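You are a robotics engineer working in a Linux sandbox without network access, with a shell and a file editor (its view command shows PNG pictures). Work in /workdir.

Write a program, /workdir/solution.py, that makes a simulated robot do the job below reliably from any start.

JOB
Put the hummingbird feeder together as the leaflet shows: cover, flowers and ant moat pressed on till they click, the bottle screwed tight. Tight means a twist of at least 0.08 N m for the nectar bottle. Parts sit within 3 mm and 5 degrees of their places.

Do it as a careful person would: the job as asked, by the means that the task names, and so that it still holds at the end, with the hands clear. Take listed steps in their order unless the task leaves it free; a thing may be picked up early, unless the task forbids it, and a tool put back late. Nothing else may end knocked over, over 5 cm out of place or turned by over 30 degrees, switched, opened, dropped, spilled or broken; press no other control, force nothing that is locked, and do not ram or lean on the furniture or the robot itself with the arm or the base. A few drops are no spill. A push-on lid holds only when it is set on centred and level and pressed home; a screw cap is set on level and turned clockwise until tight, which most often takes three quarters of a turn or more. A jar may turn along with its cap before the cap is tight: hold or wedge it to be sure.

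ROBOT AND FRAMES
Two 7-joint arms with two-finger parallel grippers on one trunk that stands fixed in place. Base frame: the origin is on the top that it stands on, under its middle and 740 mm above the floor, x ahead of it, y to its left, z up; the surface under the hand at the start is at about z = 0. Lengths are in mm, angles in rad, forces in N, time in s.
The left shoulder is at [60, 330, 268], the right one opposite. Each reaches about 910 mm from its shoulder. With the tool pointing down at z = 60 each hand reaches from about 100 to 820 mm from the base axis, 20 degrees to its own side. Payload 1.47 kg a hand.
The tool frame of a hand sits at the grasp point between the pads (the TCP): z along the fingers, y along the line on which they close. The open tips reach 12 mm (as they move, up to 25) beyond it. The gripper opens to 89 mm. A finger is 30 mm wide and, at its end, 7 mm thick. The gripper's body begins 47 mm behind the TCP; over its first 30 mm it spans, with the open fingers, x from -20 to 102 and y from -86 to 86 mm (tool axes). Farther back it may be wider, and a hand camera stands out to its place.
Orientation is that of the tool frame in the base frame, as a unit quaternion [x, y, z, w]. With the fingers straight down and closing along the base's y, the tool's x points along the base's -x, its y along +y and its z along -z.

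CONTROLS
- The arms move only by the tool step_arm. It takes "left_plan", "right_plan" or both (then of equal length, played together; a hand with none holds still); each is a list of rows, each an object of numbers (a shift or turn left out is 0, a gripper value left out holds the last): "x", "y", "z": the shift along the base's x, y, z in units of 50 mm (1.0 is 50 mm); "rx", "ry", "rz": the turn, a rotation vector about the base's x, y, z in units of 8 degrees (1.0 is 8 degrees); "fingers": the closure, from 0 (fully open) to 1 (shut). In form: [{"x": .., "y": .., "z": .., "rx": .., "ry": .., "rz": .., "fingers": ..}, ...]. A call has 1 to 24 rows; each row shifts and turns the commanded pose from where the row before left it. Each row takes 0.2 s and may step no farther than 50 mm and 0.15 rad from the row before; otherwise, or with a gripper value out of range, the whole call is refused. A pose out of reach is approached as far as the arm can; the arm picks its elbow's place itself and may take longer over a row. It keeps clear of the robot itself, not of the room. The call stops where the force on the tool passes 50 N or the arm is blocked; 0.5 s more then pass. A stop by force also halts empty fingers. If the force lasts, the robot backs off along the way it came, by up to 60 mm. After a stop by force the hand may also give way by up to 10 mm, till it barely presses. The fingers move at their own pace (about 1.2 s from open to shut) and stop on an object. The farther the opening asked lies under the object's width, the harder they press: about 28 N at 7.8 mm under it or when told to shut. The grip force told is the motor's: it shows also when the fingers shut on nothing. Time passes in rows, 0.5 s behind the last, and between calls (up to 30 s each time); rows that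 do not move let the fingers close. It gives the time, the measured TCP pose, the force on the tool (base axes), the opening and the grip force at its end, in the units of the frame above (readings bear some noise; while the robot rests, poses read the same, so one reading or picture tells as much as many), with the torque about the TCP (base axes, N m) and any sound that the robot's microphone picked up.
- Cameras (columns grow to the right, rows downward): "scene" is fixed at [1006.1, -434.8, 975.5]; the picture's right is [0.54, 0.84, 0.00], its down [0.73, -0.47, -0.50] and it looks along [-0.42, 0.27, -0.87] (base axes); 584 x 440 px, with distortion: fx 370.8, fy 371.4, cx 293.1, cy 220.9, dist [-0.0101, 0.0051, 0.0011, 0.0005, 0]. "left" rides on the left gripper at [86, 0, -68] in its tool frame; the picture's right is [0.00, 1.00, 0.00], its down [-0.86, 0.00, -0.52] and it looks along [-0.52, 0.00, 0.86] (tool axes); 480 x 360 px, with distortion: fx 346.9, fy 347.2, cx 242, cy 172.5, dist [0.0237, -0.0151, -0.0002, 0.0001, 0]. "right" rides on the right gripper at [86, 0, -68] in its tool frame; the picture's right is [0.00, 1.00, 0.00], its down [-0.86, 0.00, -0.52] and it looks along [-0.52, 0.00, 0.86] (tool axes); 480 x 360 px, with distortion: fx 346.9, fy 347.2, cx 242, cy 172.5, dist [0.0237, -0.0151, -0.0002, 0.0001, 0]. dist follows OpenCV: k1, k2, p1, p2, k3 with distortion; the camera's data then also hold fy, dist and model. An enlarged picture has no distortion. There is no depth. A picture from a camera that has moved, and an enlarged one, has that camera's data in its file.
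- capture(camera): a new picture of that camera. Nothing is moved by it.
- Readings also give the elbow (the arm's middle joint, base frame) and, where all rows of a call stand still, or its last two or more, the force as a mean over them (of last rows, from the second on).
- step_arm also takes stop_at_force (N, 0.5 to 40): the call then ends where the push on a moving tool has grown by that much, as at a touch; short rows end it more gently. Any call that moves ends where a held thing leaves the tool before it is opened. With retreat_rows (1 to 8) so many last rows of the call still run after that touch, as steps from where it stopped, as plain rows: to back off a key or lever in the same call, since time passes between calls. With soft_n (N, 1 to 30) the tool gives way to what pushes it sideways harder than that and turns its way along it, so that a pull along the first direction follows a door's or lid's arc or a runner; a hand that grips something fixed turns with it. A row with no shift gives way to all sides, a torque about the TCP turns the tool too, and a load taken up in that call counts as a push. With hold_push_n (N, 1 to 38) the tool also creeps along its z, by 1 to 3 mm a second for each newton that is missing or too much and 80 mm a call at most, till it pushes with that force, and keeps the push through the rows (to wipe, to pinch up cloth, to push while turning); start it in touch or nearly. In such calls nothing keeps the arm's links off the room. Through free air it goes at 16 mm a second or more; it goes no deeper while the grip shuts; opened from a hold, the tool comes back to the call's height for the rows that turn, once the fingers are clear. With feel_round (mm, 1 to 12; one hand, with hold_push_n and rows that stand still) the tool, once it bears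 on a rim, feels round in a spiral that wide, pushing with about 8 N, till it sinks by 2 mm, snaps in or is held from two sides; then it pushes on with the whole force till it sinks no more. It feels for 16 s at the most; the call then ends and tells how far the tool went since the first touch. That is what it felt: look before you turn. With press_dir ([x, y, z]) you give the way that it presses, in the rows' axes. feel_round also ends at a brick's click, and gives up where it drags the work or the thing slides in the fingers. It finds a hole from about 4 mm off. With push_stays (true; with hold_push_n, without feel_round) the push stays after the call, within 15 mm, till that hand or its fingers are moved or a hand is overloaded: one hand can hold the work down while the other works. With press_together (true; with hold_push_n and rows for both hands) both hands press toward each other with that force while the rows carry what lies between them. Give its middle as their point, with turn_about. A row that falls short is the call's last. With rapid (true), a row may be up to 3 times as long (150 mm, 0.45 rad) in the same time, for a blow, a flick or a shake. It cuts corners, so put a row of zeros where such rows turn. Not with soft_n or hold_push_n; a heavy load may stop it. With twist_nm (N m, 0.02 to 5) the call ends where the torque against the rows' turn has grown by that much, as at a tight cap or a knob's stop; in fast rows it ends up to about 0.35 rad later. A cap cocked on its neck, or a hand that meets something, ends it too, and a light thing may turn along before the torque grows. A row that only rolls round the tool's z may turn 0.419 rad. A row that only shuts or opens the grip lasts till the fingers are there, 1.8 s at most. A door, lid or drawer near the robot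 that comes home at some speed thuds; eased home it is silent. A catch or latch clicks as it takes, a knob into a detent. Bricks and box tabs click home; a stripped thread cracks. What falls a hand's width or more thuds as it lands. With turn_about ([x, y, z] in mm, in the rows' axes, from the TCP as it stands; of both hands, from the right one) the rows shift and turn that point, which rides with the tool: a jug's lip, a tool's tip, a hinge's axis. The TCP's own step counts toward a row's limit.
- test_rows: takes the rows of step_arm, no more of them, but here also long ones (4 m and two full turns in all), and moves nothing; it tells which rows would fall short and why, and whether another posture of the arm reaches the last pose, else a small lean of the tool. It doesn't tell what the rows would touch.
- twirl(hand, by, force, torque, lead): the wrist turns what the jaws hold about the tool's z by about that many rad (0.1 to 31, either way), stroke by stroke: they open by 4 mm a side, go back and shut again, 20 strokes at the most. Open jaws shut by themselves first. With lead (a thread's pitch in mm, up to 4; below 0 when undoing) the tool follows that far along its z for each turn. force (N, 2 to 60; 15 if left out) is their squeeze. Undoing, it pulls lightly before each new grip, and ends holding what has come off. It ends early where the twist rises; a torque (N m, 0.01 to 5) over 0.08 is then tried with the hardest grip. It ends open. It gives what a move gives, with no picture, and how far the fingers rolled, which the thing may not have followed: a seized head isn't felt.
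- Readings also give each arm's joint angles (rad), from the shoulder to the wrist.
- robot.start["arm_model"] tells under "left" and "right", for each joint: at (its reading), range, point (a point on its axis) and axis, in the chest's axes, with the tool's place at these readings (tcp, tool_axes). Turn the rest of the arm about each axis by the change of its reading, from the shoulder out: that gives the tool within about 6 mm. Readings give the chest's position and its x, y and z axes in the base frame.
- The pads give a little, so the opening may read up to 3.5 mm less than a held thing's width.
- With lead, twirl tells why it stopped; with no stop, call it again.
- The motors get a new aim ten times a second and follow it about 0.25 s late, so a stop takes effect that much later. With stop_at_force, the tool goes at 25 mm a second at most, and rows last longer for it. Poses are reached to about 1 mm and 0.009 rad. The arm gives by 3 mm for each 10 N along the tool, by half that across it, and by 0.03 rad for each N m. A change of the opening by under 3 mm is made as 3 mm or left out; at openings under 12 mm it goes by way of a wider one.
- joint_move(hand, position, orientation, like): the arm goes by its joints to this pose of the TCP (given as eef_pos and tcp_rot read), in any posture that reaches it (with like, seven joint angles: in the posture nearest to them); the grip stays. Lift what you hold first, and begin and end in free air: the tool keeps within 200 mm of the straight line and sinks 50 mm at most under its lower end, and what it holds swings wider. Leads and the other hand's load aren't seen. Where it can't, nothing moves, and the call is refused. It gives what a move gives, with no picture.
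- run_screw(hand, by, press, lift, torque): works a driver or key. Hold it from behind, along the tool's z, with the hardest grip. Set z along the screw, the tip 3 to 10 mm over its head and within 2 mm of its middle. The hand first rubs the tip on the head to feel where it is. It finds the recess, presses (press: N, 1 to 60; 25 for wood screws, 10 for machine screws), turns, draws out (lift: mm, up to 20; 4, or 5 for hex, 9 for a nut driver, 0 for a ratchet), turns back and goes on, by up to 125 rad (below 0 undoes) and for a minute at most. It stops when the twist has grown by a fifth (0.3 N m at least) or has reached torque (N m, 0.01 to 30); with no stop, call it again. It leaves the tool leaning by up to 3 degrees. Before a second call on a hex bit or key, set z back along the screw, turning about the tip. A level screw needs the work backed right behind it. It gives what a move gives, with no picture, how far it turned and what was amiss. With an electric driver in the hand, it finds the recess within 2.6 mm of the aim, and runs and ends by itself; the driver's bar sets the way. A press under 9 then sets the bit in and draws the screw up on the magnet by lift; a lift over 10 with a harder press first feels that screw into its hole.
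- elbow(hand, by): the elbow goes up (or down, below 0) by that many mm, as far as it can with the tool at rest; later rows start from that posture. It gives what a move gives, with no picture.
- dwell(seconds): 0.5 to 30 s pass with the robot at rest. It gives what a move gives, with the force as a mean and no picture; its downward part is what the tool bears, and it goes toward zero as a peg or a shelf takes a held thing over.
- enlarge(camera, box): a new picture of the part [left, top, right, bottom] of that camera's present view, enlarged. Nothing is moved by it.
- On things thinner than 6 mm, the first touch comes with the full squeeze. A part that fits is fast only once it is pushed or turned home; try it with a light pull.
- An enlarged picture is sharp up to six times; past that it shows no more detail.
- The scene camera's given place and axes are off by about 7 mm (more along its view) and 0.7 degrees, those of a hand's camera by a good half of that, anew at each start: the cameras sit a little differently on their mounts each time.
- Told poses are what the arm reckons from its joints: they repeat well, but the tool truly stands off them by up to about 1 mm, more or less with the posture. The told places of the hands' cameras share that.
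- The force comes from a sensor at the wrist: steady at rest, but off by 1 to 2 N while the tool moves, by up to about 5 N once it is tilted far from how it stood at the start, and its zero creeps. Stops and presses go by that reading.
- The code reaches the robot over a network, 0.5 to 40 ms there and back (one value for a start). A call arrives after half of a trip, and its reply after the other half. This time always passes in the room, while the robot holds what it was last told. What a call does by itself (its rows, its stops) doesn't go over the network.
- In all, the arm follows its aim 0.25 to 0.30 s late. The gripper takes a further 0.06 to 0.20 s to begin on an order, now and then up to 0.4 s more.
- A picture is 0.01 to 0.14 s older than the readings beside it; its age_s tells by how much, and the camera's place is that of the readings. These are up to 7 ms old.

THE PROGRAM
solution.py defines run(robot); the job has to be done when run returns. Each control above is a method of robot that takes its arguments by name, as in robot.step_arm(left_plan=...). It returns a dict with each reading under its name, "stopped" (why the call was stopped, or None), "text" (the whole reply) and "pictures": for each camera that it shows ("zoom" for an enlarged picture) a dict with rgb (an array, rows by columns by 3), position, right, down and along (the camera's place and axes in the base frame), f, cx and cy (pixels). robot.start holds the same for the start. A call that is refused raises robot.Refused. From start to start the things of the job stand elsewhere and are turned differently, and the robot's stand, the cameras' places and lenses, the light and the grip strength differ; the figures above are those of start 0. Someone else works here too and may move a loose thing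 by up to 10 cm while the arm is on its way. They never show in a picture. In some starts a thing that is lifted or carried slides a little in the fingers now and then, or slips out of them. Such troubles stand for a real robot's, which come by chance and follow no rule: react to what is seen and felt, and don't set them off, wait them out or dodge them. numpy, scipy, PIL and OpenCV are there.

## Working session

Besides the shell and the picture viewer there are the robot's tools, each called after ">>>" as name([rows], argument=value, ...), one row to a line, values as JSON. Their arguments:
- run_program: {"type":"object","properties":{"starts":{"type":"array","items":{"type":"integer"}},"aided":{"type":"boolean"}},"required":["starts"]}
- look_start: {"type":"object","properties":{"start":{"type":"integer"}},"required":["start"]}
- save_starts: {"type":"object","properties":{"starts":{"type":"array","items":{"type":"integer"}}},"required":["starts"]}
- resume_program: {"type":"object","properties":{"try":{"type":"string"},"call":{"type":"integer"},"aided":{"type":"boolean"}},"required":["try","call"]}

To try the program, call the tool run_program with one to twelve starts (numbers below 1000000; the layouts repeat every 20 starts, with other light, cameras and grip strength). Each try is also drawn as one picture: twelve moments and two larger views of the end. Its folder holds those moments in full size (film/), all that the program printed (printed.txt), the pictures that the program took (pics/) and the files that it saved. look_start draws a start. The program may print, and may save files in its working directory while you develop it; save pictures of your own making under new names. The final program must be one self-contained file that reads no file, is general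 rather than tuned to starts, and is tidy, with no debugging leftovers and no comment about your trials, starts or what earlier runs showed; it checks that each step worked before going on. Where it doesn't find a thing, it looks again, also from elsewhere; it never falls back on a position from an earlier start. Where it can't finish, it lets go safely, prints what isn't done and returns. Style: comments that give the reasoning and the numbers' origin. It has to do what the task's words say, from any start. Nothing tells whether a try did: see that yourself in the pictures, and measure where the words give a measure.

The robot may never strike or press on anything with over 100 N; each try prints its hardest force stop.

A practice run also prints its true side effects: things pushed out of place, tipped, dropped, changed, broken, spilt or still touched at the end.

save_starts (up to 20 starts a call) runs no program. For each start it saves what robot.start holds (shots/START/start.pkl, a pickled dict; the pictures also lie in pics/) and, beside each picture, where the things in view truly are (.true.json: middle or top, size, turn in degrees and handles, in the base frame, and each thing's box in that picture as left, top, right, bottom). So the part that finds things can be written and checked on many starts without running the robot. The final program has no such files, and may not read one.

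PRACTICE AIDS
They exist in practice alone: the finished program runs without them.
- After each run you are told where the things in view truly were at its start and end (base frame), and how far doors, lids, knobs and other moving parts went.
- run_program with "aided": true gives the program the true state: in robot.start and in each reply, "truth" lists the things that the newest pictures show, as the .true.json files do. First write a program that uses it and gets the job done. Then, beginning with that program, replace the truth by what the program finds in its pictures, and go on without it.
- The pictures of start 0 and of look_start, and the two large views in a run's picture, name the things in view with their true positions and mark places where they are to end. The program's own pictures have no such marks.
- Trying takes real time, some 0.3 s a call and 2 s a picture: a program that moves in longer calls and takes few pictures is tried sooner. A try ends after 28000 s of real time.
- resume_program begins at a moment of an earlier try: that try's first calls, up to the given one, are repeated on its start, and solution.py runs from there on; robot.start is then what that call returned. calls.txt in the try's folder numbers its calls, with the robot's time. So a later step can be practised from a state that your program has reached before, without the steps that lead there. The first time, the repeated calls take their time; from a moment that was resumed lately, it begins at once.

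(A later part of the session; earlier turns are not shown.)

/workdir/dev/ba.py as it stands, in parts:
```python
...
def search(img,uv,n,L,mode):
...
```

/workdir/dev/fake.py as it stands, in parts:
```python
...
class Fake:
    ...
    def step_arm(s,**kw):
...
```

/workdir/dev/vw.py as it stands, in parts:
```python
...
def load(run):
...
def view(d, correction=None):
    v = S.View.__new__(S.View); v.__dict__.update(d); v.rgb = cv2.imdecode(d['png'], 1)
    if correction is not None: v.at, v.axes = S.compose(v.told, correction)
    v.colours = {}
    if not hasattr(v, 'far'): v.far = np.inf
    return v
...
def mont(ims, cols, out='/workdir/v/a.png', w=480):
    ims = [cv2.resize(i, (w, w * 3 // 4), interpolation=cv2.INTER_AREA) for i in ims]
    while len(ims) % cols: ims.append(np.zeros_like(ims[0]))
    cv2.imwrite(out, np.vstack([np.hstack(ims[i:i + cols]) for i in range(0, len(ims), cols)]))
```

```bash
cd /workdir; cat > exp/e11.py <<'EOF'
import numpy as np
VARIANT = dict(opening=44, give=0.0)
def run(robot):
    h = 'left'; now = dict(robot.start)
    def step(tag, rows, **k):
        r = robot.step_arm(**{h + '_plan': rows}, **k); now.update(r)
        print(tag, r[h + '_eef_pos'], r[h + '_force'], r[h + '_gripper_width'], r.get('heard') or '', (r['stopped'] or '')[:40]); return r
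    def dwell(tag):
        r = robot.dwell(seconds=0.5); now.update(r); print(tag, r[h + '_force'], r.get('heard') or '')
    top = np.array(now[h + '_eef_pos'])
    if VARIANT['opening'] != 44:
        step('open', [{'fingers': 1 - 30 / 89}]); step('open', [{'fingers': 1 - VARIANT['opening'] / 89}])
    step('feel', [{'z': -.66}], stop_at_force=3.5)
    zero = np.array(now[h + '_force']); total = np.zeros(3); clicked = False
    for f in (12, 19, 26, 32, 38):
        by = (np.array(now[h + '_force']) - zero) * VARIANT['give']; total += by
        r = step('push %d' % f, [{'x': by[0] / 50, 'y': by[1] / 50}, {}], hold_push_n=f, press_dir=[0, 0, -1])
        if 'snap' in str(r.get('heard')): clicked = True; break
    if not clicked:
        step('feel', [{'z': -.06}], stop_at_force=3.5)
        step('ram', [{'z': -2 / 50}] * 14)
    step('ease', [{'x': -total[0] / 50, 'y': -total[1] / 50}, {}], hold_push_n=1.5, press_dir=[0, 0, -1])
    for _ in range(2):
        d = (top - now[h + '_eef_pos']) / 50; step('up', [dict(zip('xyz', d.tolist()))])
    step('open', [{'fingers': 1 - 72 / 89}])
    step('down', [{'z': -.46}] * 2, stop_at_force=3.5)
    step('shut', [{'fingers': 1}]); dwell('w0')
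    for _ in range(3):
        step('lift', [{'z': .06}]); dwell('w')
    step('down', [{'z': -.18}], stop_at_force=3.5); step('open', [{'fingers': 1 - 72 / 89}]); step('up', [{'z': .6}] * 2)
EOF
cp exp/e11.py solution.py
```

```text
(no output)
```

>>> resume_program(try="017_start15", call=355, aided=true)

```text
start 15: the program ran to its end; ended at 469 s after 22 calls; force stops 0; side effects: none; picture: runs/020_start15/film.png
truly, at the start (base frame, mm): feeder basin middle [180.0, 6.0, 20.0], turned 19.0 degrees; perch ring middle [351.0, -200.0, 10.0], turned -92.0 degrees; feeder cover middle [232.0, -439.0, 15.0], turned -117.0 degrees; plastic flower middle [178.0, 372.0, 13.0], turned 47.0 degrees; plastic flower middle [148.0, 431.0, 11.0], turned -150.0 degrees; plastic flower middle [308.0, -60.0, 13.0], turned -76.0 degrees; plastic flower middle [421.0, 0.0, 13.0], turned 63.0 degrees; nectar bottle middle [321.0, 352.0, 27.0], turned 92.0 degrees; ant moat middle [479.0, 187.0, 28.0], turned -159.0 degrees; feeder leaflet middle [567.0, -138.0, 133.0], turned -91.0 degrees; drying board middle [240.0, 298.0, 28.0], turned -90.0 degrees
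truly, at the end (base frame, mm): feeder basin middle [242.0, 23.0, 20.0], turned 8.0 degrees; perch ring middle [242.0, 24.0, 28.0], turned -75.0 degrees; feeder cover middle [242.0, 23.0, 46.0], turned -81.0 degrees; plastic flower middle [268.0, 58.0, 59.0], turned 31.0 degrees; plastic flower middle [208.0, 48.0, 59.0], turned -70.0 degrees; plastic flower middle [217.0, -12.0, 59.0], turned 7.0 degrees; nectar bottle middle [242.0, 23.0, 106.0], turned -48.0 degrees; ant moat middle [242.0, 23.0, 181.0], turned 162.0 degrees; drying board middle [240.0, 298.0, 28.0], turned -90.0 degrees; feeder leaflet middle [567.0, -138.0, 133.0], turned -91.0 degrees
feel [240.6, 24.9, 213.3] [0.2, 0.3, 0.6] 43.5  stopped in row 1 (left hand): the force 
push 12 [241.5, 24.0, 213.0] [-2.2, 2.6, 13.8] 44.3  
push 19 [241.8, 23.2, 211.3] [-2.6, 2.4, 17.3] 46.7  
push 26 [241.8, 22.2, 212.1] [-3.2, 4.1, 24.1] 43.2  
push 32 [242.2, 21.6, 211.0] [-5.0, 6.1, 31.2] 48.3  
push 38 [243.2, 20.6, 205.3] [-0.6, 2.3, 25.7] 59.9 snap, pop 
ease [242.4, 22.3, 211.8] [1.9, -1.9, 8.2] 42.1  
up [239.2, 28.7, 233.0] [0.2, 0.1, -0.1] 44.3  stopped in row 1 (left hand): the held t
up [240.2, 25.6, 239.5] [0.6, 0.2, -0.2] 44.3  
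open [240.2, 25.6, 239.4] [0.3, 0.1, -0.2] 71.6  
down [240.2, 25.5, 193.2] [0.6, 0.1, -0.2] 71.6  
shut [240.2, 25.6, 193.4] [0.4, 0.2, 0.0] 54.3  
w0 [0.4, 0.1, -0.1] 
lift [239.9, 25.8, 196.5] [0.4, -0.1, -1.7] 54.3  
w [0.5, 0.3, -1.5] 
lift [240.6, 25.6, 200.2] [0.1, 0.1, -1.8] 54.3  
w [0.3, 0.2, -1.7] 
lift [240.5, 25.4, 202.6] [0.2, -0.1, -1.8] 54.3  
w [0.3, 0.3, -1.5] 
down [240.7, 25.1, 194.6] [0.5, 0.3, -0.4] 54.3  stopped in row 1 (left hand): the force 
open [240.7, 25.1, 194.6] [0.3, 0.0, -0.4] 71.6  
up [240.8, 25.7, 255.0] [0.1, 0.2, -0.6] 71.6
```

```bash
cd /workdir; sed -i 's/^VARIANT = .*/VARIANT = dict(opening=44, give=0.0, forces=())/; s/for f in (12, 19, 26, 32, 38):/for f in VARIANT["forces"]:/; s/    if not clicked:/    if not clicked and VARIANT["forces"]:/' exp/e11.py; cp exp/e11.py solution.py
```

```text
(no output)
```

>>> resume_program(try="017_start15", call=355, aided=true)

```text
start 15: the program ran to its end; ended at 461 s after 17 calls; force stops 0; side effects: none; picture: runs/021_start15/film.png
truly, at the start (base frame, mm): feeder basin middle [180.0, 6.0, 20.0], turned 19.0 degrees; perch ring middle [351.0, -200.0, 10.0], turned -92.0 degrees; feeder cover middle [232.0, -439.0, 15.0], turned -117.0 degrees; plastic flower middle [178.0, 372.0, 13.0], turned 47.0 degrees; plastic flower middle [148.0, 431.0, 11.0], turned -150.0 degrees; plastic flower middle [308.0, -60.0, 13.0], turned -76.0 degrees; plastic flower middle [421.0, 0.0, 13.0], turned 63.0 degrees; nectar bottle middle [321.0, 352.0, 27.0], turned 92.0 degrees; ant moat middle [479.0, 187.0, 28.0], turned -159.0 degrees; feeder leaflet middle [567.0, -138.0, 133.0], turned -91.0 degrees; drying board middle [240.0, 298.0, 28.0], turned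 -90.0 degrees
truly, at the end (base frame, mm): feeder basin middle [240.0, 27.0, 20.0], turned 8.0 degrees; perch ring middle [240.0, 28.0, 28.0], turned -75.0 degrees; feeder cover middle [240.0, 27.0, 45.0], turned -81.0 degrees; plastic flower middle [265.0, 62.0, 58.0], turned 31.0 degrees; plastic flower middle [275.0, 2.0, 58.0], turned -135.0 degrees; plastic flower middle [205.0, 52.0, 58.0], turned -70.0 degrees; plastic flower middle [215.0, -8.0, 58.0], turned 7.0 degrees; nectar bottle middle [240.0, 27.0, 105.0], turned -48.0 degrees; ant moat middle [240.0, 27.0, 181.0], turned 162.0 degrees; drying board middle [240.0, 298.0, 28.0], turned -90.0 degrees; feeder leaflet middle [567.0, -138.0, 133.0], turned -91.0 degrees
feel [240.6, 24.9, 213.3] [0.2, 0.3, 0.6] 43.5  stopped in row 1 (left hand): the force 
ease [240.6, 24.9, 213.3] [0.1, 0.4, 2.4] 43.5  
up [240.6, 25.8, 238.9] [0.6, 0.0, 0.1] 43.5  
up [240.3, 25.1, 238.9] [0.1, 0.1, -0.2] 43.5  
open [240.3, 25.1, 238.9] [0.3, 0.5, -0.3] 71.6  
down [240.7, 25.5, 192.7] [0.3, 0.1, -0.2] 71.6  
shut [240.6, 25.7, 193.6] [0.4, 0.3, -0.4] 54.3  
w0 [0.4, 0.1, -0.3] 
lift [240.7, 25.8, 196.2] [0.3, 0.2, -0.2] 54.3  
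w [0.3, 0.1, -0.5] 
lift [240.5, 25.8, 199.1] [0.5, 0.0, -0.5] 54.3  
w [0.4, 0.2, -0.6] 
lift [240.7, 25.8, 202.3] [0.3, 0.2, -0.7] 54.3  
w [0.3, 0.0, -0.6] 
down [240.7, 25.6, 193.1] [0.3, 0.1, -0.4] 54.3  
open [240.7, 25.7, 193.1] [0.2, 0.1, -0.1] 71.6  
up [240.9, 25.7, 253.6] [0.5, 0.1, -0.4] 71.6
```

```bash
cd /workdir; grep -l pop runs/*/log.txt; grep -h "pop" runs/*/log.txt | sed 's/  */ /g' | cut -c1-200; ls runs/017_start15 runs/020_start15; grep -c snap runs/01[67]*/log.txt | tr '\n' ' '
```

```text
runs/016_start5/log.txt
runs/017_start14/log.txt
runs/017_start15/log.txt
runs/017_start17/log.txt
452.9 #413 leg<reach<survey r [368.3 -66.3 167.9] tilt 16 F [-0.3 0.2 1.6] Tz -0.02 w 50.5 q7 -1.18 STOP stopped (right hand): the held thing left the tool; the commanded pose is now the measured one 
284.2 #236 leg<reach<pick l [406.8 274.1 137.5] tilt 9 F [ 1.1 -0.5 2.8] Tz 0.01 w 78.4 q7 0.65 STOP stopped (left hand): the force on the tool passed its limit at 50 N (the readings are from after th
449.0 #361 push<press<tamp l [244. 22. 212.1] tilt 1 F [-2.6 5.2 34.9] Tz -0.02 w 40.0 q7 0.02 38 heard: snap, pop
372.9 #303 push<press<tamp l [368. 165.7 209.9] tilt 1 F [-7. 5.1 34.4] Tz -0.02 w 49.9 q7 0.02 38 heard: snap, pop
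runs/017_start15:
calls.txt
film
film.png
log.txt
ov
pics
printed.txt
solution.py
views.pkl

runs/020_start15:
calls.txt
film
film.png
printed.txt
solution.py
runs/016_start0/log.txt:6 runs/016_start1/log.txt:4 runs/016_start2/log.txt:0 runs/016_start3/log.txt:6 runs/016_start4/log.txt:4 runs/016_start5/log.txt:5 runs/016_start6/log.txt:6 runs/016_start7/log.txt:5 runs/017_start10/log.txt:6 runs/017_start11/log.txt:6 runs/017_start12/log.txt:4 runs/017_start13/log.txt:6 runs/017_start14/log.txt:5 runs/017_start15/log.txt:6 runs/017_start16/log.txt:4 runs/017_start17/log.txt:6 runs/017_start18/log.txt:6 runs/017_start19/log.txt:6 runs/017_start8/log.txt:6 runs/017_start9/log.txt:4 
```

```bash
cd /workdir; sed -i 's/^VARIANT = .*/VARIANT = dict(opening=40, give=0.5, forces=(12, 19, 26, 32, 38))/' exp/e11.py; cp exp/e11.py solution.py
```

```text
(no output)
```

>>> resume_program(try="017_start15", call=355, aided=true)

```text
start 15: the program ran to its end; ended at 469 s after 23 calls; force stops 0; side effects: none; picture: runs/022_start15/film.png
truly, at the start (base frame, mm): feeder basin middle [180.0, 6.0, 20.0], turned 19.0 degrees; perch ring middle [351.0, -200.0, 10.0], turned -92.0 degrees; feeder cover middle [232.0, -439.0, 15.0], turned -117.0 degrees; plastic flower middle [178.0, 372.0, 13.0], turned 47.0 degrees; plastic flower middle [148.0, 431.0, 11.0], turned -150.0 degrees; plastic flower middle [308.0, -60.0, 13.0], turned -76.0 degrees; plastic flower middle [421.0, 0.0, 13.0], turned 63.0 degrees; nectar bottle middle [321.0, 352.0, 27.0], turned 92.0 degrees; ant moat middle [479.0, 187.0, 28.0], turned -159.0 degrees; feeder leaflet middle [567.0, -138.0, 133.0], turned -91.0 degrees; drying board middle [240.0, 298.0,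 28.0], turned -90.0 degrees
truly, at the end (base frame, mm): feeder basin middle [241.0, 27.0, 20.0], turned 8.0 degrees; perch ring middle [240.0, 27.0, 28.0], turned -75.0 degrees; feeder cover middle [241.0, 27.0, 45.0], turned -81.0 degrees; plastic flower middle [266.0, 62.0, 58.0], turned 31.0 degrees; plastic flower middle [275.0, 2.0, 58.0], turned -135.0 degrees; plastic flower middle [206.0, 52.0, 58.0], turned -70.0 degrees; plastic flower middle [215.0, -8.0, 58.0], turned 7.0 degrees; nectar bottle middle [241.0, 27.0, 105.0], turned -48.0 degrees; ant moat middle [241.0, 27.0, 180.0], turned 162.0 degrees; drying board middle [240.0, 298.0, 28.0], turned -90.0 degrees; feeder leaflet middle [567.0, -138.0, 133.0], turned -91.0 degrees
open [240.5, 25.5, 239.4] [0.2, 0.0, -0.3] 29.7  
open [240.5, 25.5, 239.4] [0.1, 0.1, -0.3] 39.7  
feel [240.3, 25.3, 214.1] [0.3, 0.1, 0.8] 39.7  stopped in row 1 (left hand): the force 
push 12 [241.5, 24.3, 213.3] [-2.1, 2.7, 14.3] 40.5  
push 19 [241.0, 24.2, 213.1] [-0.6, 2.1, 16.8] 40.8  
push 26 [240.7, 23.7, 211.7] [-1.1, 1.6, 23.6] 45.6  
push 32 [239.7, 23.3, 211.3] [-2.4, 1.0, 27.5] 39.2 snap 
ease [240.6, 23.9, 212.6] [-1.1, -0.2, 7.0] 37.3  
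up [240.3, 27.3, 235.5] [0.3, 0.1, -0.6] 39.7  stopped in row 1 (left hand): the held t
up [240.3, 25.7, 238.8] [0.3, 0.2, -0.4] 39.7  
open [240.3, 25.7, 238.8] [0.3, 0.1, -0.5] 71.6  
down [240.7, 25.2, 193.2] [0.2, 0.2, -0.3] 71.6  
shut [240.9, 25.3, 193.4] [0.6, 0.3, -0.1] 54.3  
w0 [0.6, 0.4, 0.0] 
lift [240.6, 25.7, 195.6] [0.3, -0.1, -2.4] 54.3  
w [0.5, 0.2, -2.4] 
lift [240.6, 25.6, 198.1] [0.4, 0.2, -2.7] 54.3  
w [0.5, -0.1, -2.5] 
lift [240.6, 26.0, 202.1] [0.0, 0.0, -2.5] 54.3  
w [0.2, 0.0, -2.4] 
down [240.6, 25.8, 193.4] [0.8, 0.0, -1.9] 54.3  stopped in row 1 (left hand): the force 
open [240.6, 25.8, 193.4] [0.3, 0.1, -0.5] 72.4  
up [240.5, 25.6, 253.7] [0.2, 0.0, -0.2] 72.4
```

```bash
cd /workdir; cat > exp/e12.py <<'EOF'
import numpy as np
def run(robot):
    h = 'left'; now = dict(robot.start)
    def step(tag, rows, **k):
        r = robot.step_arm(**{h + '_plan': rows}, **k); now.update(r)
        print(tag, r['time_s'], r[h + '_eef_pos'], r[h + '_force'], r[h + '_gripper_width'], r.get('heard') or '', (r['stopped'] or '')[:40]); return r
    top = np.array(now[h + '_eef_pos'])
    step('open', [{'fingers': 1 - 40 / 89}])
    step('feel', [{'z': -.66}], stop_at_force=3.5)
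    zero = np.array(now[h + '_force']); total = np.zeros(3)
    for i in range(12):
        f = np.array(now[h + '_force']) - zero
        if f[2] > 43: break
        by = np.r_[f[:2] * 0.5, -3]; total += by
        r = step('push', [dict(zip('xyz', (by / 50).tolist()))])
    step('ease', [{'x': -total[0] / 50, 'y': -total[1] / 50}, {}], hold_push_n=1.5, press_dir=[0, 0, -1])
    print(total)
    for _ in range(2):
        d = (top - now[h + '_eef_pos']) / 50; step('up', [dict(zip('xyz', d.tolist()))])
EOF
cp exp/e12.py solution.py
```

```text
(no output)
```

>>> resume_program(try="017_start15", call=355, aided=true)

```text
start 15: the program ran to its end; ended at 461 s after 17 calls; force stops 0; side effects: none; picture: runs/023_start15/film.png
truly, at the start (base frame, mm): feeder basin middle [180.0, 6.0, 20.0], turned 19.0 degrees; perch ring middle [351.0, -200.0, 10.0], turned -92.0 degrees; feeder cover middle [232.0, -439.0, 15.0], turned -117.0 degrees; plastic flower middle [178.0, 372.0, 13.0], turned 47.0 degrees; plastic flower middle [148.0, 431.0, 11.0], turned -150.0 degrees; plastic flower middle [308.0, -60.0, 13.0], turned -76.0 degrees; plastic flower middle [421.0, 0.0, 13.0], turned 63.0 degrees; nectar bottle middle [321.0, 352.0, 27.0], turned 92.0 degrees; ant moat middle [479.0, 187.0, 28.0], turned -159.0 degrees; feeder leaflet middle [567.0, -138.0, 133.0], turned -91.0 degrees; drying board middle [240.0, 298.0, 28.0], turned -90.0 degrees
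truly, at the end (base frame, mm): feeder basin middle [249.0, 28.0, 20.0], turned 4.0 degrees; perch ring middle [249.0, 29.0, 28.0], turned -78.0 degrees; feeder cover middle [249.0, 28.0, 45.0], turned -85.0 degrees; plastic flower middle [277.0, 61.0, 58.0], turned 27.0 degrees; plastic flower middle [282.0, 1.0, 58.0], turned -140.0 degrees; plastic flower middle [216.0, 56.0, 58.0], turned -74.0 degrees; plastic flower middle [221.0, -4.0, 58.0], turned 2.0 degrees; nectar bottle middle [249.0, 28.0, 105.0], turned -53.0 degrees; ant moat middle [249.0, 28.0, 180.0], turned 157.0 degrees; drying board middle [240.0, 298.0, 28.0], turned -90.0 degrees; feeder leaflet middle [567.0, -138.0, 133.0], turned -91.0 degrees
open 442.3 [240.5, 25.5, 239.4] [0.3, 0.1, -0.2] 39.7  
feel 444.2 [240.4, 24.9, 213.9] [0.5, 0.2, 0.7] 39.7  stopped in row 1 (left hand): the force 
push 445.0 [240.6, 24.4, 213.7] [-0.2, 0.9, 5.2] 39.7  
push 445.8 [241.1, 24.6, 213.5] [-1.4, 1.2, 10.2] 40.0  
push 446.6 [240.9, 24.1, 213.3] [-0.9, 2.5, 15.2] 40.5  
push 447.4 [240.7, 24.5, 213.2] [-0.2, 1.0, 17.8] 40.8  
push 448.9 [240.7, 24.1, 211.9] [-0.9, 1.8, 22.5] 45.1  
push 450.3 [240.5, 23.6, 213.1] [-1.7, 3.3, 29.8] 37.5 snap 
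push 451.9 [238.6, 23.6, 209.6] [-2.2, -2.1, 26.0] 45.9  
push 453.4 [237.8, 22.1, 209.9] [-2.8, 0.8, 30.5] 41.6  
push 455.1 [238.1, 22.5, 205.1] [2.8, 1.0, 28.8] 55.1  
push 456.4 [235.0, 25.2, 193.5] [-2.6, -3.0, 16.0] 46.7  
push 457.2 [235.2, 24.1, 193.3] [-1.8, 2.3, 21.8] 46.7  
push 458.0 [234.8, 24.0, 192.9] [0.4, 2.3, 24.3] 47.2  
ease 459.0 [240.0, 23.4, 194.6] [-2.4, 0.7, 7.9] 45.6  
[ -8.7    3.75 -36.  ]
up 459.7 [240.4, 28.1, 234.0] [0.2, 0.2, -0.7] 38.1  stopped in row 1 (left hand): the held t
up 461.0 [240.5, 25.3, 239.5] [0.4, 0.2, -0.5] 40.8
```

```bash
cd /workdir; ls runs/017_start15/ov | grep moat; ls runs/017_start8/ov | grep moat; ls runs/017_start10/ov | grep moat; cat dev/vw.py | head -40
```

```text
084_identify_moat.jpg
085_confirm_moat.jpg
086_hand_moat.jpg
087_hand_moat.jpg
066_identify_moat.jpg
067_confirm_moat.jpg
068_hand_moat.jpg
069_hand_moat.jpg
067_identify_moat.jpg
068_confirm_moat.jpg
069_hand_moat.jpg
070_hand_moat.jpg
"""loads views.pkl of a run into View objects of the present source"""
import pickle, glob, types, numpy as np, cv2, sys
np.set_printoptions(precision=2, suppress=True, linewidth=200)
S = types.ModuleType('S'); sys.modules['S'] = S
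exec(compile(''.join(open(f).read() for f in sorted(glob.glob('/workdir/src/*.py'))), 'S', 'exec'), S.__dict__)
def load(run):
    views, fits = {}, []
    with open(f'/workdir/runs/{run}/views.pkl', 'rb') as f:
        while True:
            try: k, d = pickle.load(f)
            except Exception: break
            if k == 'view': views[d['id']] = d
            else: fits.append(d)
    return views, fits
def view(d, correction=None):
    v = S.View.__new__(S.View); v.__dict__.update(d); v.rgb = cv2.imdecode(d['png'], 1)
    if correction is not None: v.at, v.axes = S.compose(v.told, correction)
    v.colours = {}
    if not hasattr(v, 'far'): v.far = np.inf
    return v
def draw(v, shape=None, pose=None, text='', mask=True):
    im = np.ascontiguousarray(v.rgb[:, :, ::-1]).copy()
    if mask: im[v.robot_mask > 0] = im[v.robot_mask > 0] * 0.75 + (40, 10, 0)
    if shape is not None:
        loc = S.contour(shape, pose, v, 5)[0]; W = pose[0] + loc @ pose[1].T
        for u, ok in zip(v.project(W), v.shows(W)):
            if abs(u).max() < 3000: cv2.circle(im, tuple(np.round(u * 8).astype(int).tolist()), 8, (0, 255, 0) if ok else (255, 0, 0), -1, shift=3)
    cv2.putText(im, text, (4, 20), 0, .6, (0, 255, 255), 2)
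    return im
def mont(ims, cols, out='/workdir/v/a.png', w=480):
    ims = [cv2.resize(i, (w, w * 3 // 4), interpolation=cv2.INTER_AREA) for i in ims]
    while len(ims) % cols: ims.append(np.zeros_like(ims[0]))
    cv2.imwrite(out, np.vstack([np.hstack(ims[i:i + cols]) for i in range(0, len(ims), cols)]))
```

```bash
cd /workdir/dev; python3 -c "
from vw import *
ims=[]
for r,ids in (('017_start15',(84,85)),('017_start8',(66,67))):
    V,F=load(r)
    for i in ids: ims.append(view(V[i]).rgb[:,:,::-1]); print(ims[-1].shape)
ims=[np.ascontiguousarray((255*(i/255.)**.7).astype('u1')) for i in ims]
mont(ims,2,w=640)"
```

```text
(358, 480, 3)
(358, 480, 3)
(358, 480, 3)
(358, 480, 3)
```

View /workdir/v/a.png

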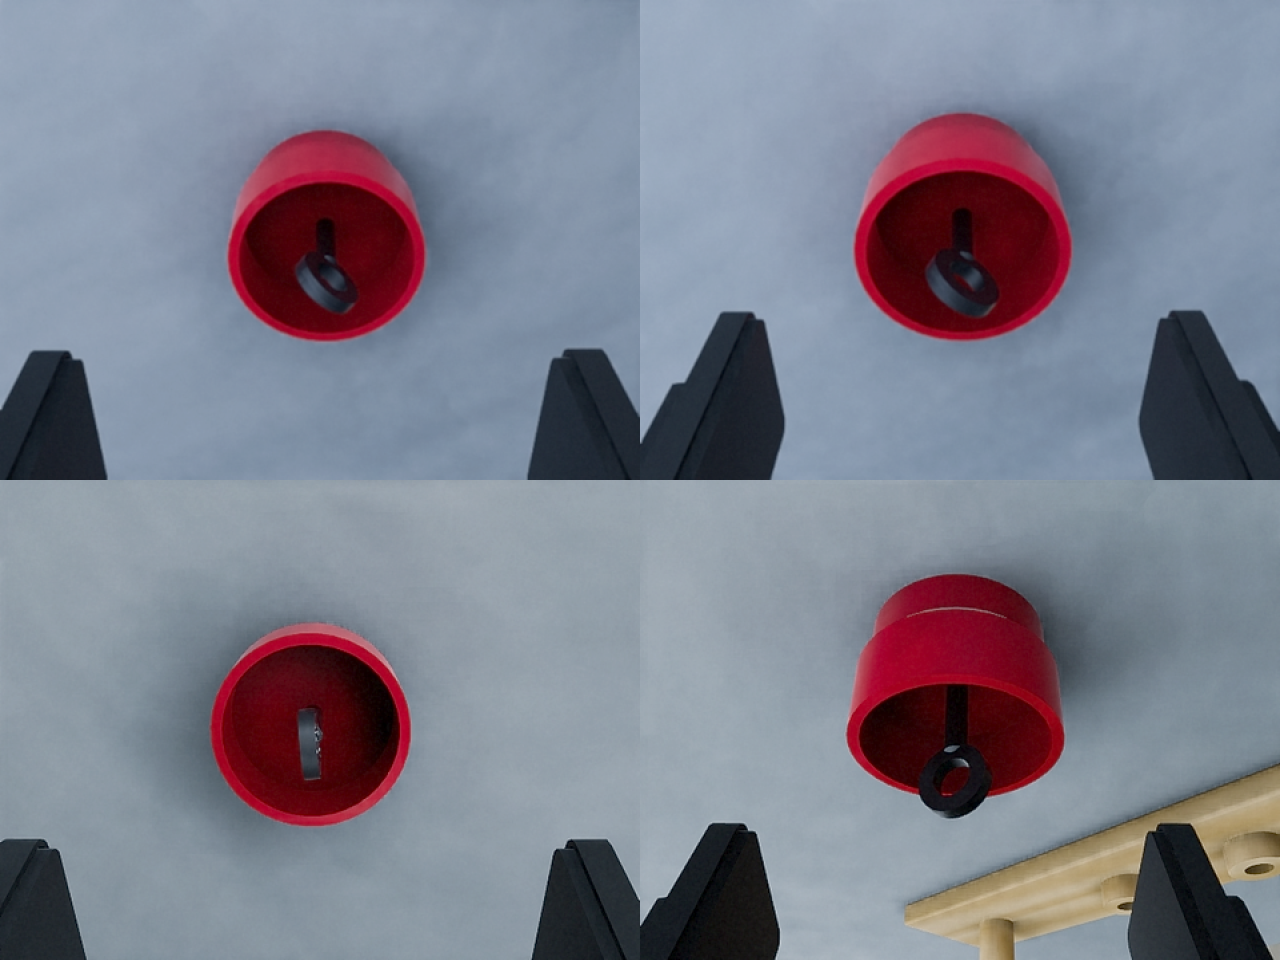

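```bash
cd /workdir; sed -i "s|    step('open', \[{'fingers': 1 - 40 / 89}\])|    step('up', [{'z': .3}]); top[2] += 15; step('shut', [{'fingers': 1}])|" exp/e12.py; grep -n shut exp/e12.py; cp exp/e12.py solution.py
```

```text
8:    step('up', [{'z': .3}]); top[2] += 15; step('shut', [{'fingers': 1}])
```

>>> resume_program(try="017_start15", call=355, aided=true)

```text
start 15: the program ran to its end; ended at 456 s after 16 calls; force stops 0; side effects: none; picture: runs/024_start15/film.png
truly, at the start (base frame, mm): feeder basin middle [180.0, 6.0, 20.0], turned 19.0 degrees; perch ring middle [351.0, -200.0, 10.0], turned -92.0 degrees; feeder cover middle [232.0, -439.0, 15.0], turned -117.0 degrees; plastic flower middle [178.0, 372.0, 13.0], turned 47.0 degrees; plastic flower middle [148.0, 431.0, 11.0], turned -150.0 degrees; plastic flower middle [308.0, -60.0, 13.0], turned -76.0 degrees; plastic flower middle [421.0, 0.0, 13.0], turned 63.0 degrees; nectar bottle middle [321.0, 352.0, 27.0], turned 92.0 degrees; ant moat middle [479.0, 187.0, 28.0], turned -159.0 degrees; feeder leaflet middle [567.0, -138.0, 133.0], turned -91.0 degrees; drying board middle [240.0, 298.0, 28.0], turned -90.0 degrees
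truly, at the end (base frame, mm): feeder basin middle [241.0, 26.0, 20.0], turned 8.0 degrees; perch ring middle [240.0, 27.0, 28.0], turned -75.0 degrees; feeder cover middle [241.0, 26.0, 45.0], turned -81.0 degrees; plastic flower middle [266.0, 61.0, 58.0], turned 31.0 degrees; plastic flower middle [276.0, 1.0, 58.0], turned -135.0 degrees; plastic flower middle [206.0, 52.0, 58.0], turned -70.0 degrees; plastic flower middle [215.0, -8.0, 58.0], turned 7.0 degrees; nectar bottle middle [241.0, 26.0, 105.0], turned -48.0 degrees; ant moat middle [241.0, 26.0, 180.0], turned 163.0 degrees; drying board middle [240.0, 298.0, 28.0], turned -90.0 degrees; feeder leaflet middle [567.0, -138.0, 133.0], turned -91.0 degrees
up 441.7 [240.7, 25.1, 253.9] [0.3, 0.1, -0.3] 43.5  
shut 443.3 [240.8, 25.0, 253.8] [0.2, 0.0, -0.3] 0.0  
feel 445.1 [241.0, 24.7, 233.3] [0.1, 0.2, 0.7] 0.0  stopped in row 1 (left hand): the force 
push 445.9 [241.2, 24.4, 233.1] [-0.2, 0.8, 5.2] 0.0  
push 446.6 [241.7, 24.5, 232.8] [-0.8, 0.8, 10.1] 0.0  
push 447.4 [241.4, 24.2, 232.7] [0.0, 1.4, 13.4] 0.0  
push 448.2 [241.7, 24.2, 232.6] [-0.6, 1.4, 17.9] 0.0  
push 449.0 [241.9, 24.0, 232.4] [-0.9, 1.8, 22.7] 0.0  
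push 449.8 [242.1, 23.1, 232.0] [0.0, 1.1, 26.0] 0.0  
push 450.6 [242.1, 23.6, 231.6] [-2.4, 3.7, 32.0] 0.0 snap 
push 451.4 [241.5, 24.4, 231.4] [-0.8, 1.6, 35.1] 0.0  
push 452.2 [241.5, 24.3, 231.3] [-0.9, 2.1, 39.7] 0.0  
push 453.0 [241.5, 24.2, 231.3] [-0.9, 2.6, 44.5] 0.0  
ease 454.0 [242.1, 23.8, 231.6] [-1.2, 1.9, 15.1] 0.0  
[ -3.75   6.45 -30.  ]
up 454.8 [239.2, 26.9, 245.5] [0.4, 0.1, -0.4] 0.0  
up 455.6 [240.3, 25.3, 254.4] [0.3, 0.1, -0.3] 0.0
```

```bash
cd /workdir; python3 - <<'EOF'
import re,glob,numpy as np
for f in sorted(glob.glob('runs/01[67]_*/log.txt')):
    L=[l for l in open(f) if 'roll<' in l and ('screw' in l or 'tighten' in l)]
    F=np.array([[float(x) for x in re.search(r' F \[(.*?)\]',l).group(1).split()] for l in L]).reshape(-1,3)
    F=F[F[:,2]>5]
    if len(F): print(f[5:-8], len(F), 'lat', np.hypot(F[:,0],F[:,1]).round(1), 'Fz max', F[:,2].max())
EOF
grep -n "screw\|tighten" runs/017_start17/log.txt | sed 's/  */ /g; s/\[ /[/g' | cut -c1-150 | tail -32
```

```text
016_start0 5 lat [2.6 4.2 1.1 2.1 2.4] Fz max 16.7
016_start3 6 lat [2.  4.7 1.4 2.8 2.1 1.5] Fz max 15.6
016_start6 5 lat [2.3 2.2 1.2 2.6 0.9] Fz max 14.7
017_start10 13 lat [2.6 3.8 4.4 4.2 3.7 3.9 4.  4.8 3.9 2.4 2.7 3.6 1.4] Fz max 16.0
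017_start11 6 lat [1.3 3.8 1.3 3.3 3.  0.7] Fz max 15.9
017_start13 6 lat [3.2 3.1 2.5 2.8 1.3 0.8] Fz max 14.3
017_start14 5 lat [0.5 2.  0.5 2.5 1. ] Fz max 15.5
017_start15 6 lat [2.1 1.5 3.  2.1 2.6 1.6] Fz max 14.9
017_start17 7 lat [1.5 1.4 2.6 3.  1.4 0.1 1.9] Fz max 14.6
017_start18 5 lat [2.7 3.1 0.8 3.2 2. ] Fz max 15.0
017_start19 6 lat [1.7 2.3 1.6 2.7 2.  0.6] Fz max 15.4
017_start8 6 lat [3.1 4.  0.7 1.1 1.  1.2] Fz max 15.8
244:281.8 #237 fingers<release<screw_in l [357.3 174.9 127.7] tilt 60 F [-0.6 -0.8 0.5] Tz 0.04 w 72.0 q7 -0.52 
245:282.9 #238 line<release<screw_in l [385.2 243.4 170.4] tilt 60 F [-0.5 -0.9 0.6] Tz 0.02 w 72.0 q7 -0.55 
246:283.7 #239 fingers<come_above<screw l [385.3 243. 170.2] tilt 60 F [-0.5 -0.8 0.6] Tz 0.02 w 72.0 q7 -0.55 
251:288.1 #244 line<come_above<screw l [356.9 169.8 206.4] tilt 0 F [-0.6 -0.4 0.7] Tz 0.0 w 72.0 q7 -0.50 
252:291.1 #245 feel<screw<screw_in l [355.9 171. 145.3] tilt 0 F [-0.3 -0.3 0.5] Tz 0.01 w 72.0 q7 -0.49 
253:292.9 #246 roll<screw<screw_in l [355.8 170.9 145.7] tilt 0 F [-0.5 -0.4 0.3] Tz 0.0 w 72.0 q7 -2.76 
254:294.7 #247 fingers<screw<screw_in l [355.9 171.2 145.5] tilt 0 F [-0.6 -0.3 0.5] Tz 0.0 w 53.1 q7 -2.76 
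255:302.6 #248 roll<screw<screw_in l [359.2 169.8 142.3] tilt 0 F [-1.4 -0.4 14.6] Tz 0.01 w 53.1 q7 1.91 15 
256:303.5 #249 push<screw<screw_in l [357.3 170.5 142.4] tilt 0 F [0.9 -0.7 3.5] Tz 0.01 w 53.1 q7 1.90 1.5 
257:304.6 #250 fingers<screw<screw_in l [355.7 170.8 141.1] tilt 0 F [-0.4 -0.3 0.5] Tz -0.01 w 72.0 q7 1.90 
258:307.6 #251 roll<screw<screw_in l [356.2 170.9 140.6] tilt 0 F [-0.3 -0.2 0.2] Tz 0.0 w 72.0 q7 -2.64 
259:309.4 #252 fingers<screw<screw_in l [356.4 171.1 140.6] tilt 0 F [-0.4 -0.2 0.4] Tz 0.0 w 54.1 q7 -2.63 
260:315.6 #253 roll<screw<screw_in l [358.3 169.3 137.3] tilt 0 F [-1.3 -0.6 13.1] Tz 0.0 w 54.1 q7 2.03 15 
261:316.5 #254 push<screw<screw_in l [356.7 170.4 137.3] tilt 0 F [0.4 -0.6 2.4] Tz -0.01 w 54.1 q7 2.02 1.5 
262:317.7 #255 fingers<screw<screw_in l [356.1 171. 136.5] tilt 0 F [-0.1 -0.2 0.4] Tz 0.0 w 71.7 q7 2.02 
263:320.8 #256 roll<screw<screw_in l [355.8 171. 136.4] tilt 0 F [-0.5 -0.1 0.4] Tz 0.0 w 71.7 q7 -2.63 
264:322.7 #257 fingers<screw<screw_in l [355.9 171. 136.6] tilt 0 F [-0.4 -0.2 0.7] Tz 0.0 w 53.1 q7 -2.63 
265:327.2 #258 roll<screw<screw_in l [359. 169.6 134.9] tilt 0 F [-1.1 0.4 1.7] Tz 0.0 w 53.1 q7 -0.27 15 STOP stopped in row 13 (left hand): the torq
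266:328.0 #259 roll<tighten<screw l [360.5 169.2 134.8] tilt 0 F [-2.6 -0.3 10.4] Tz 0.11 w 53.1 q7 -0.17 15 
267:328.7 #260 roll<tighten<screw l [361.3 168.5 134.6] tilt 1 F [-2.7 1.2 14.4] Tz 0.11 w 53.1 q7 -0.08 15 
268:329.5 #261 roll<tighten<screw l [362.1 168.2 134.6] tilt 1 F [-1.3 0.6 13.6] Tz 0.14 w 53.1 q7 0.02 15 
269:330.2 #262 roll<tighten<screw l [362. 167.9 134.5] tilt 1 F [0.1 0.1 12.1] Tz 0.14 w 53.1 q7 0.11 15 
270:330.9 #263 roll<tighten<screw l [362.3 167.7 134.6] tilt 1 F [-1.1 -1.6 14.2] Tz 0.23 w 53.1 q7 0.21 15 
271:331.9 #264 push<screw<screw_in l [360.5 168.6 134.7] tilt 1 F [0.7 -0.5 3.2] Tz 0.03 w 53.1 q7 0.22 1.5 
272:333.2 #265 fingers<screw<screw_in l [358.7 169.5 132.7] tilt 0 F [-0.3 0. 0.7] Tz 0.0 w 72.0 q7 0.21 
273:334.5 #266 line<screw<screw_in l [358.8 169.7 203.6] tilt 0 F [-0.2 0. 0.2] Tz 0.0 w 72.0 q7 0.22 
```

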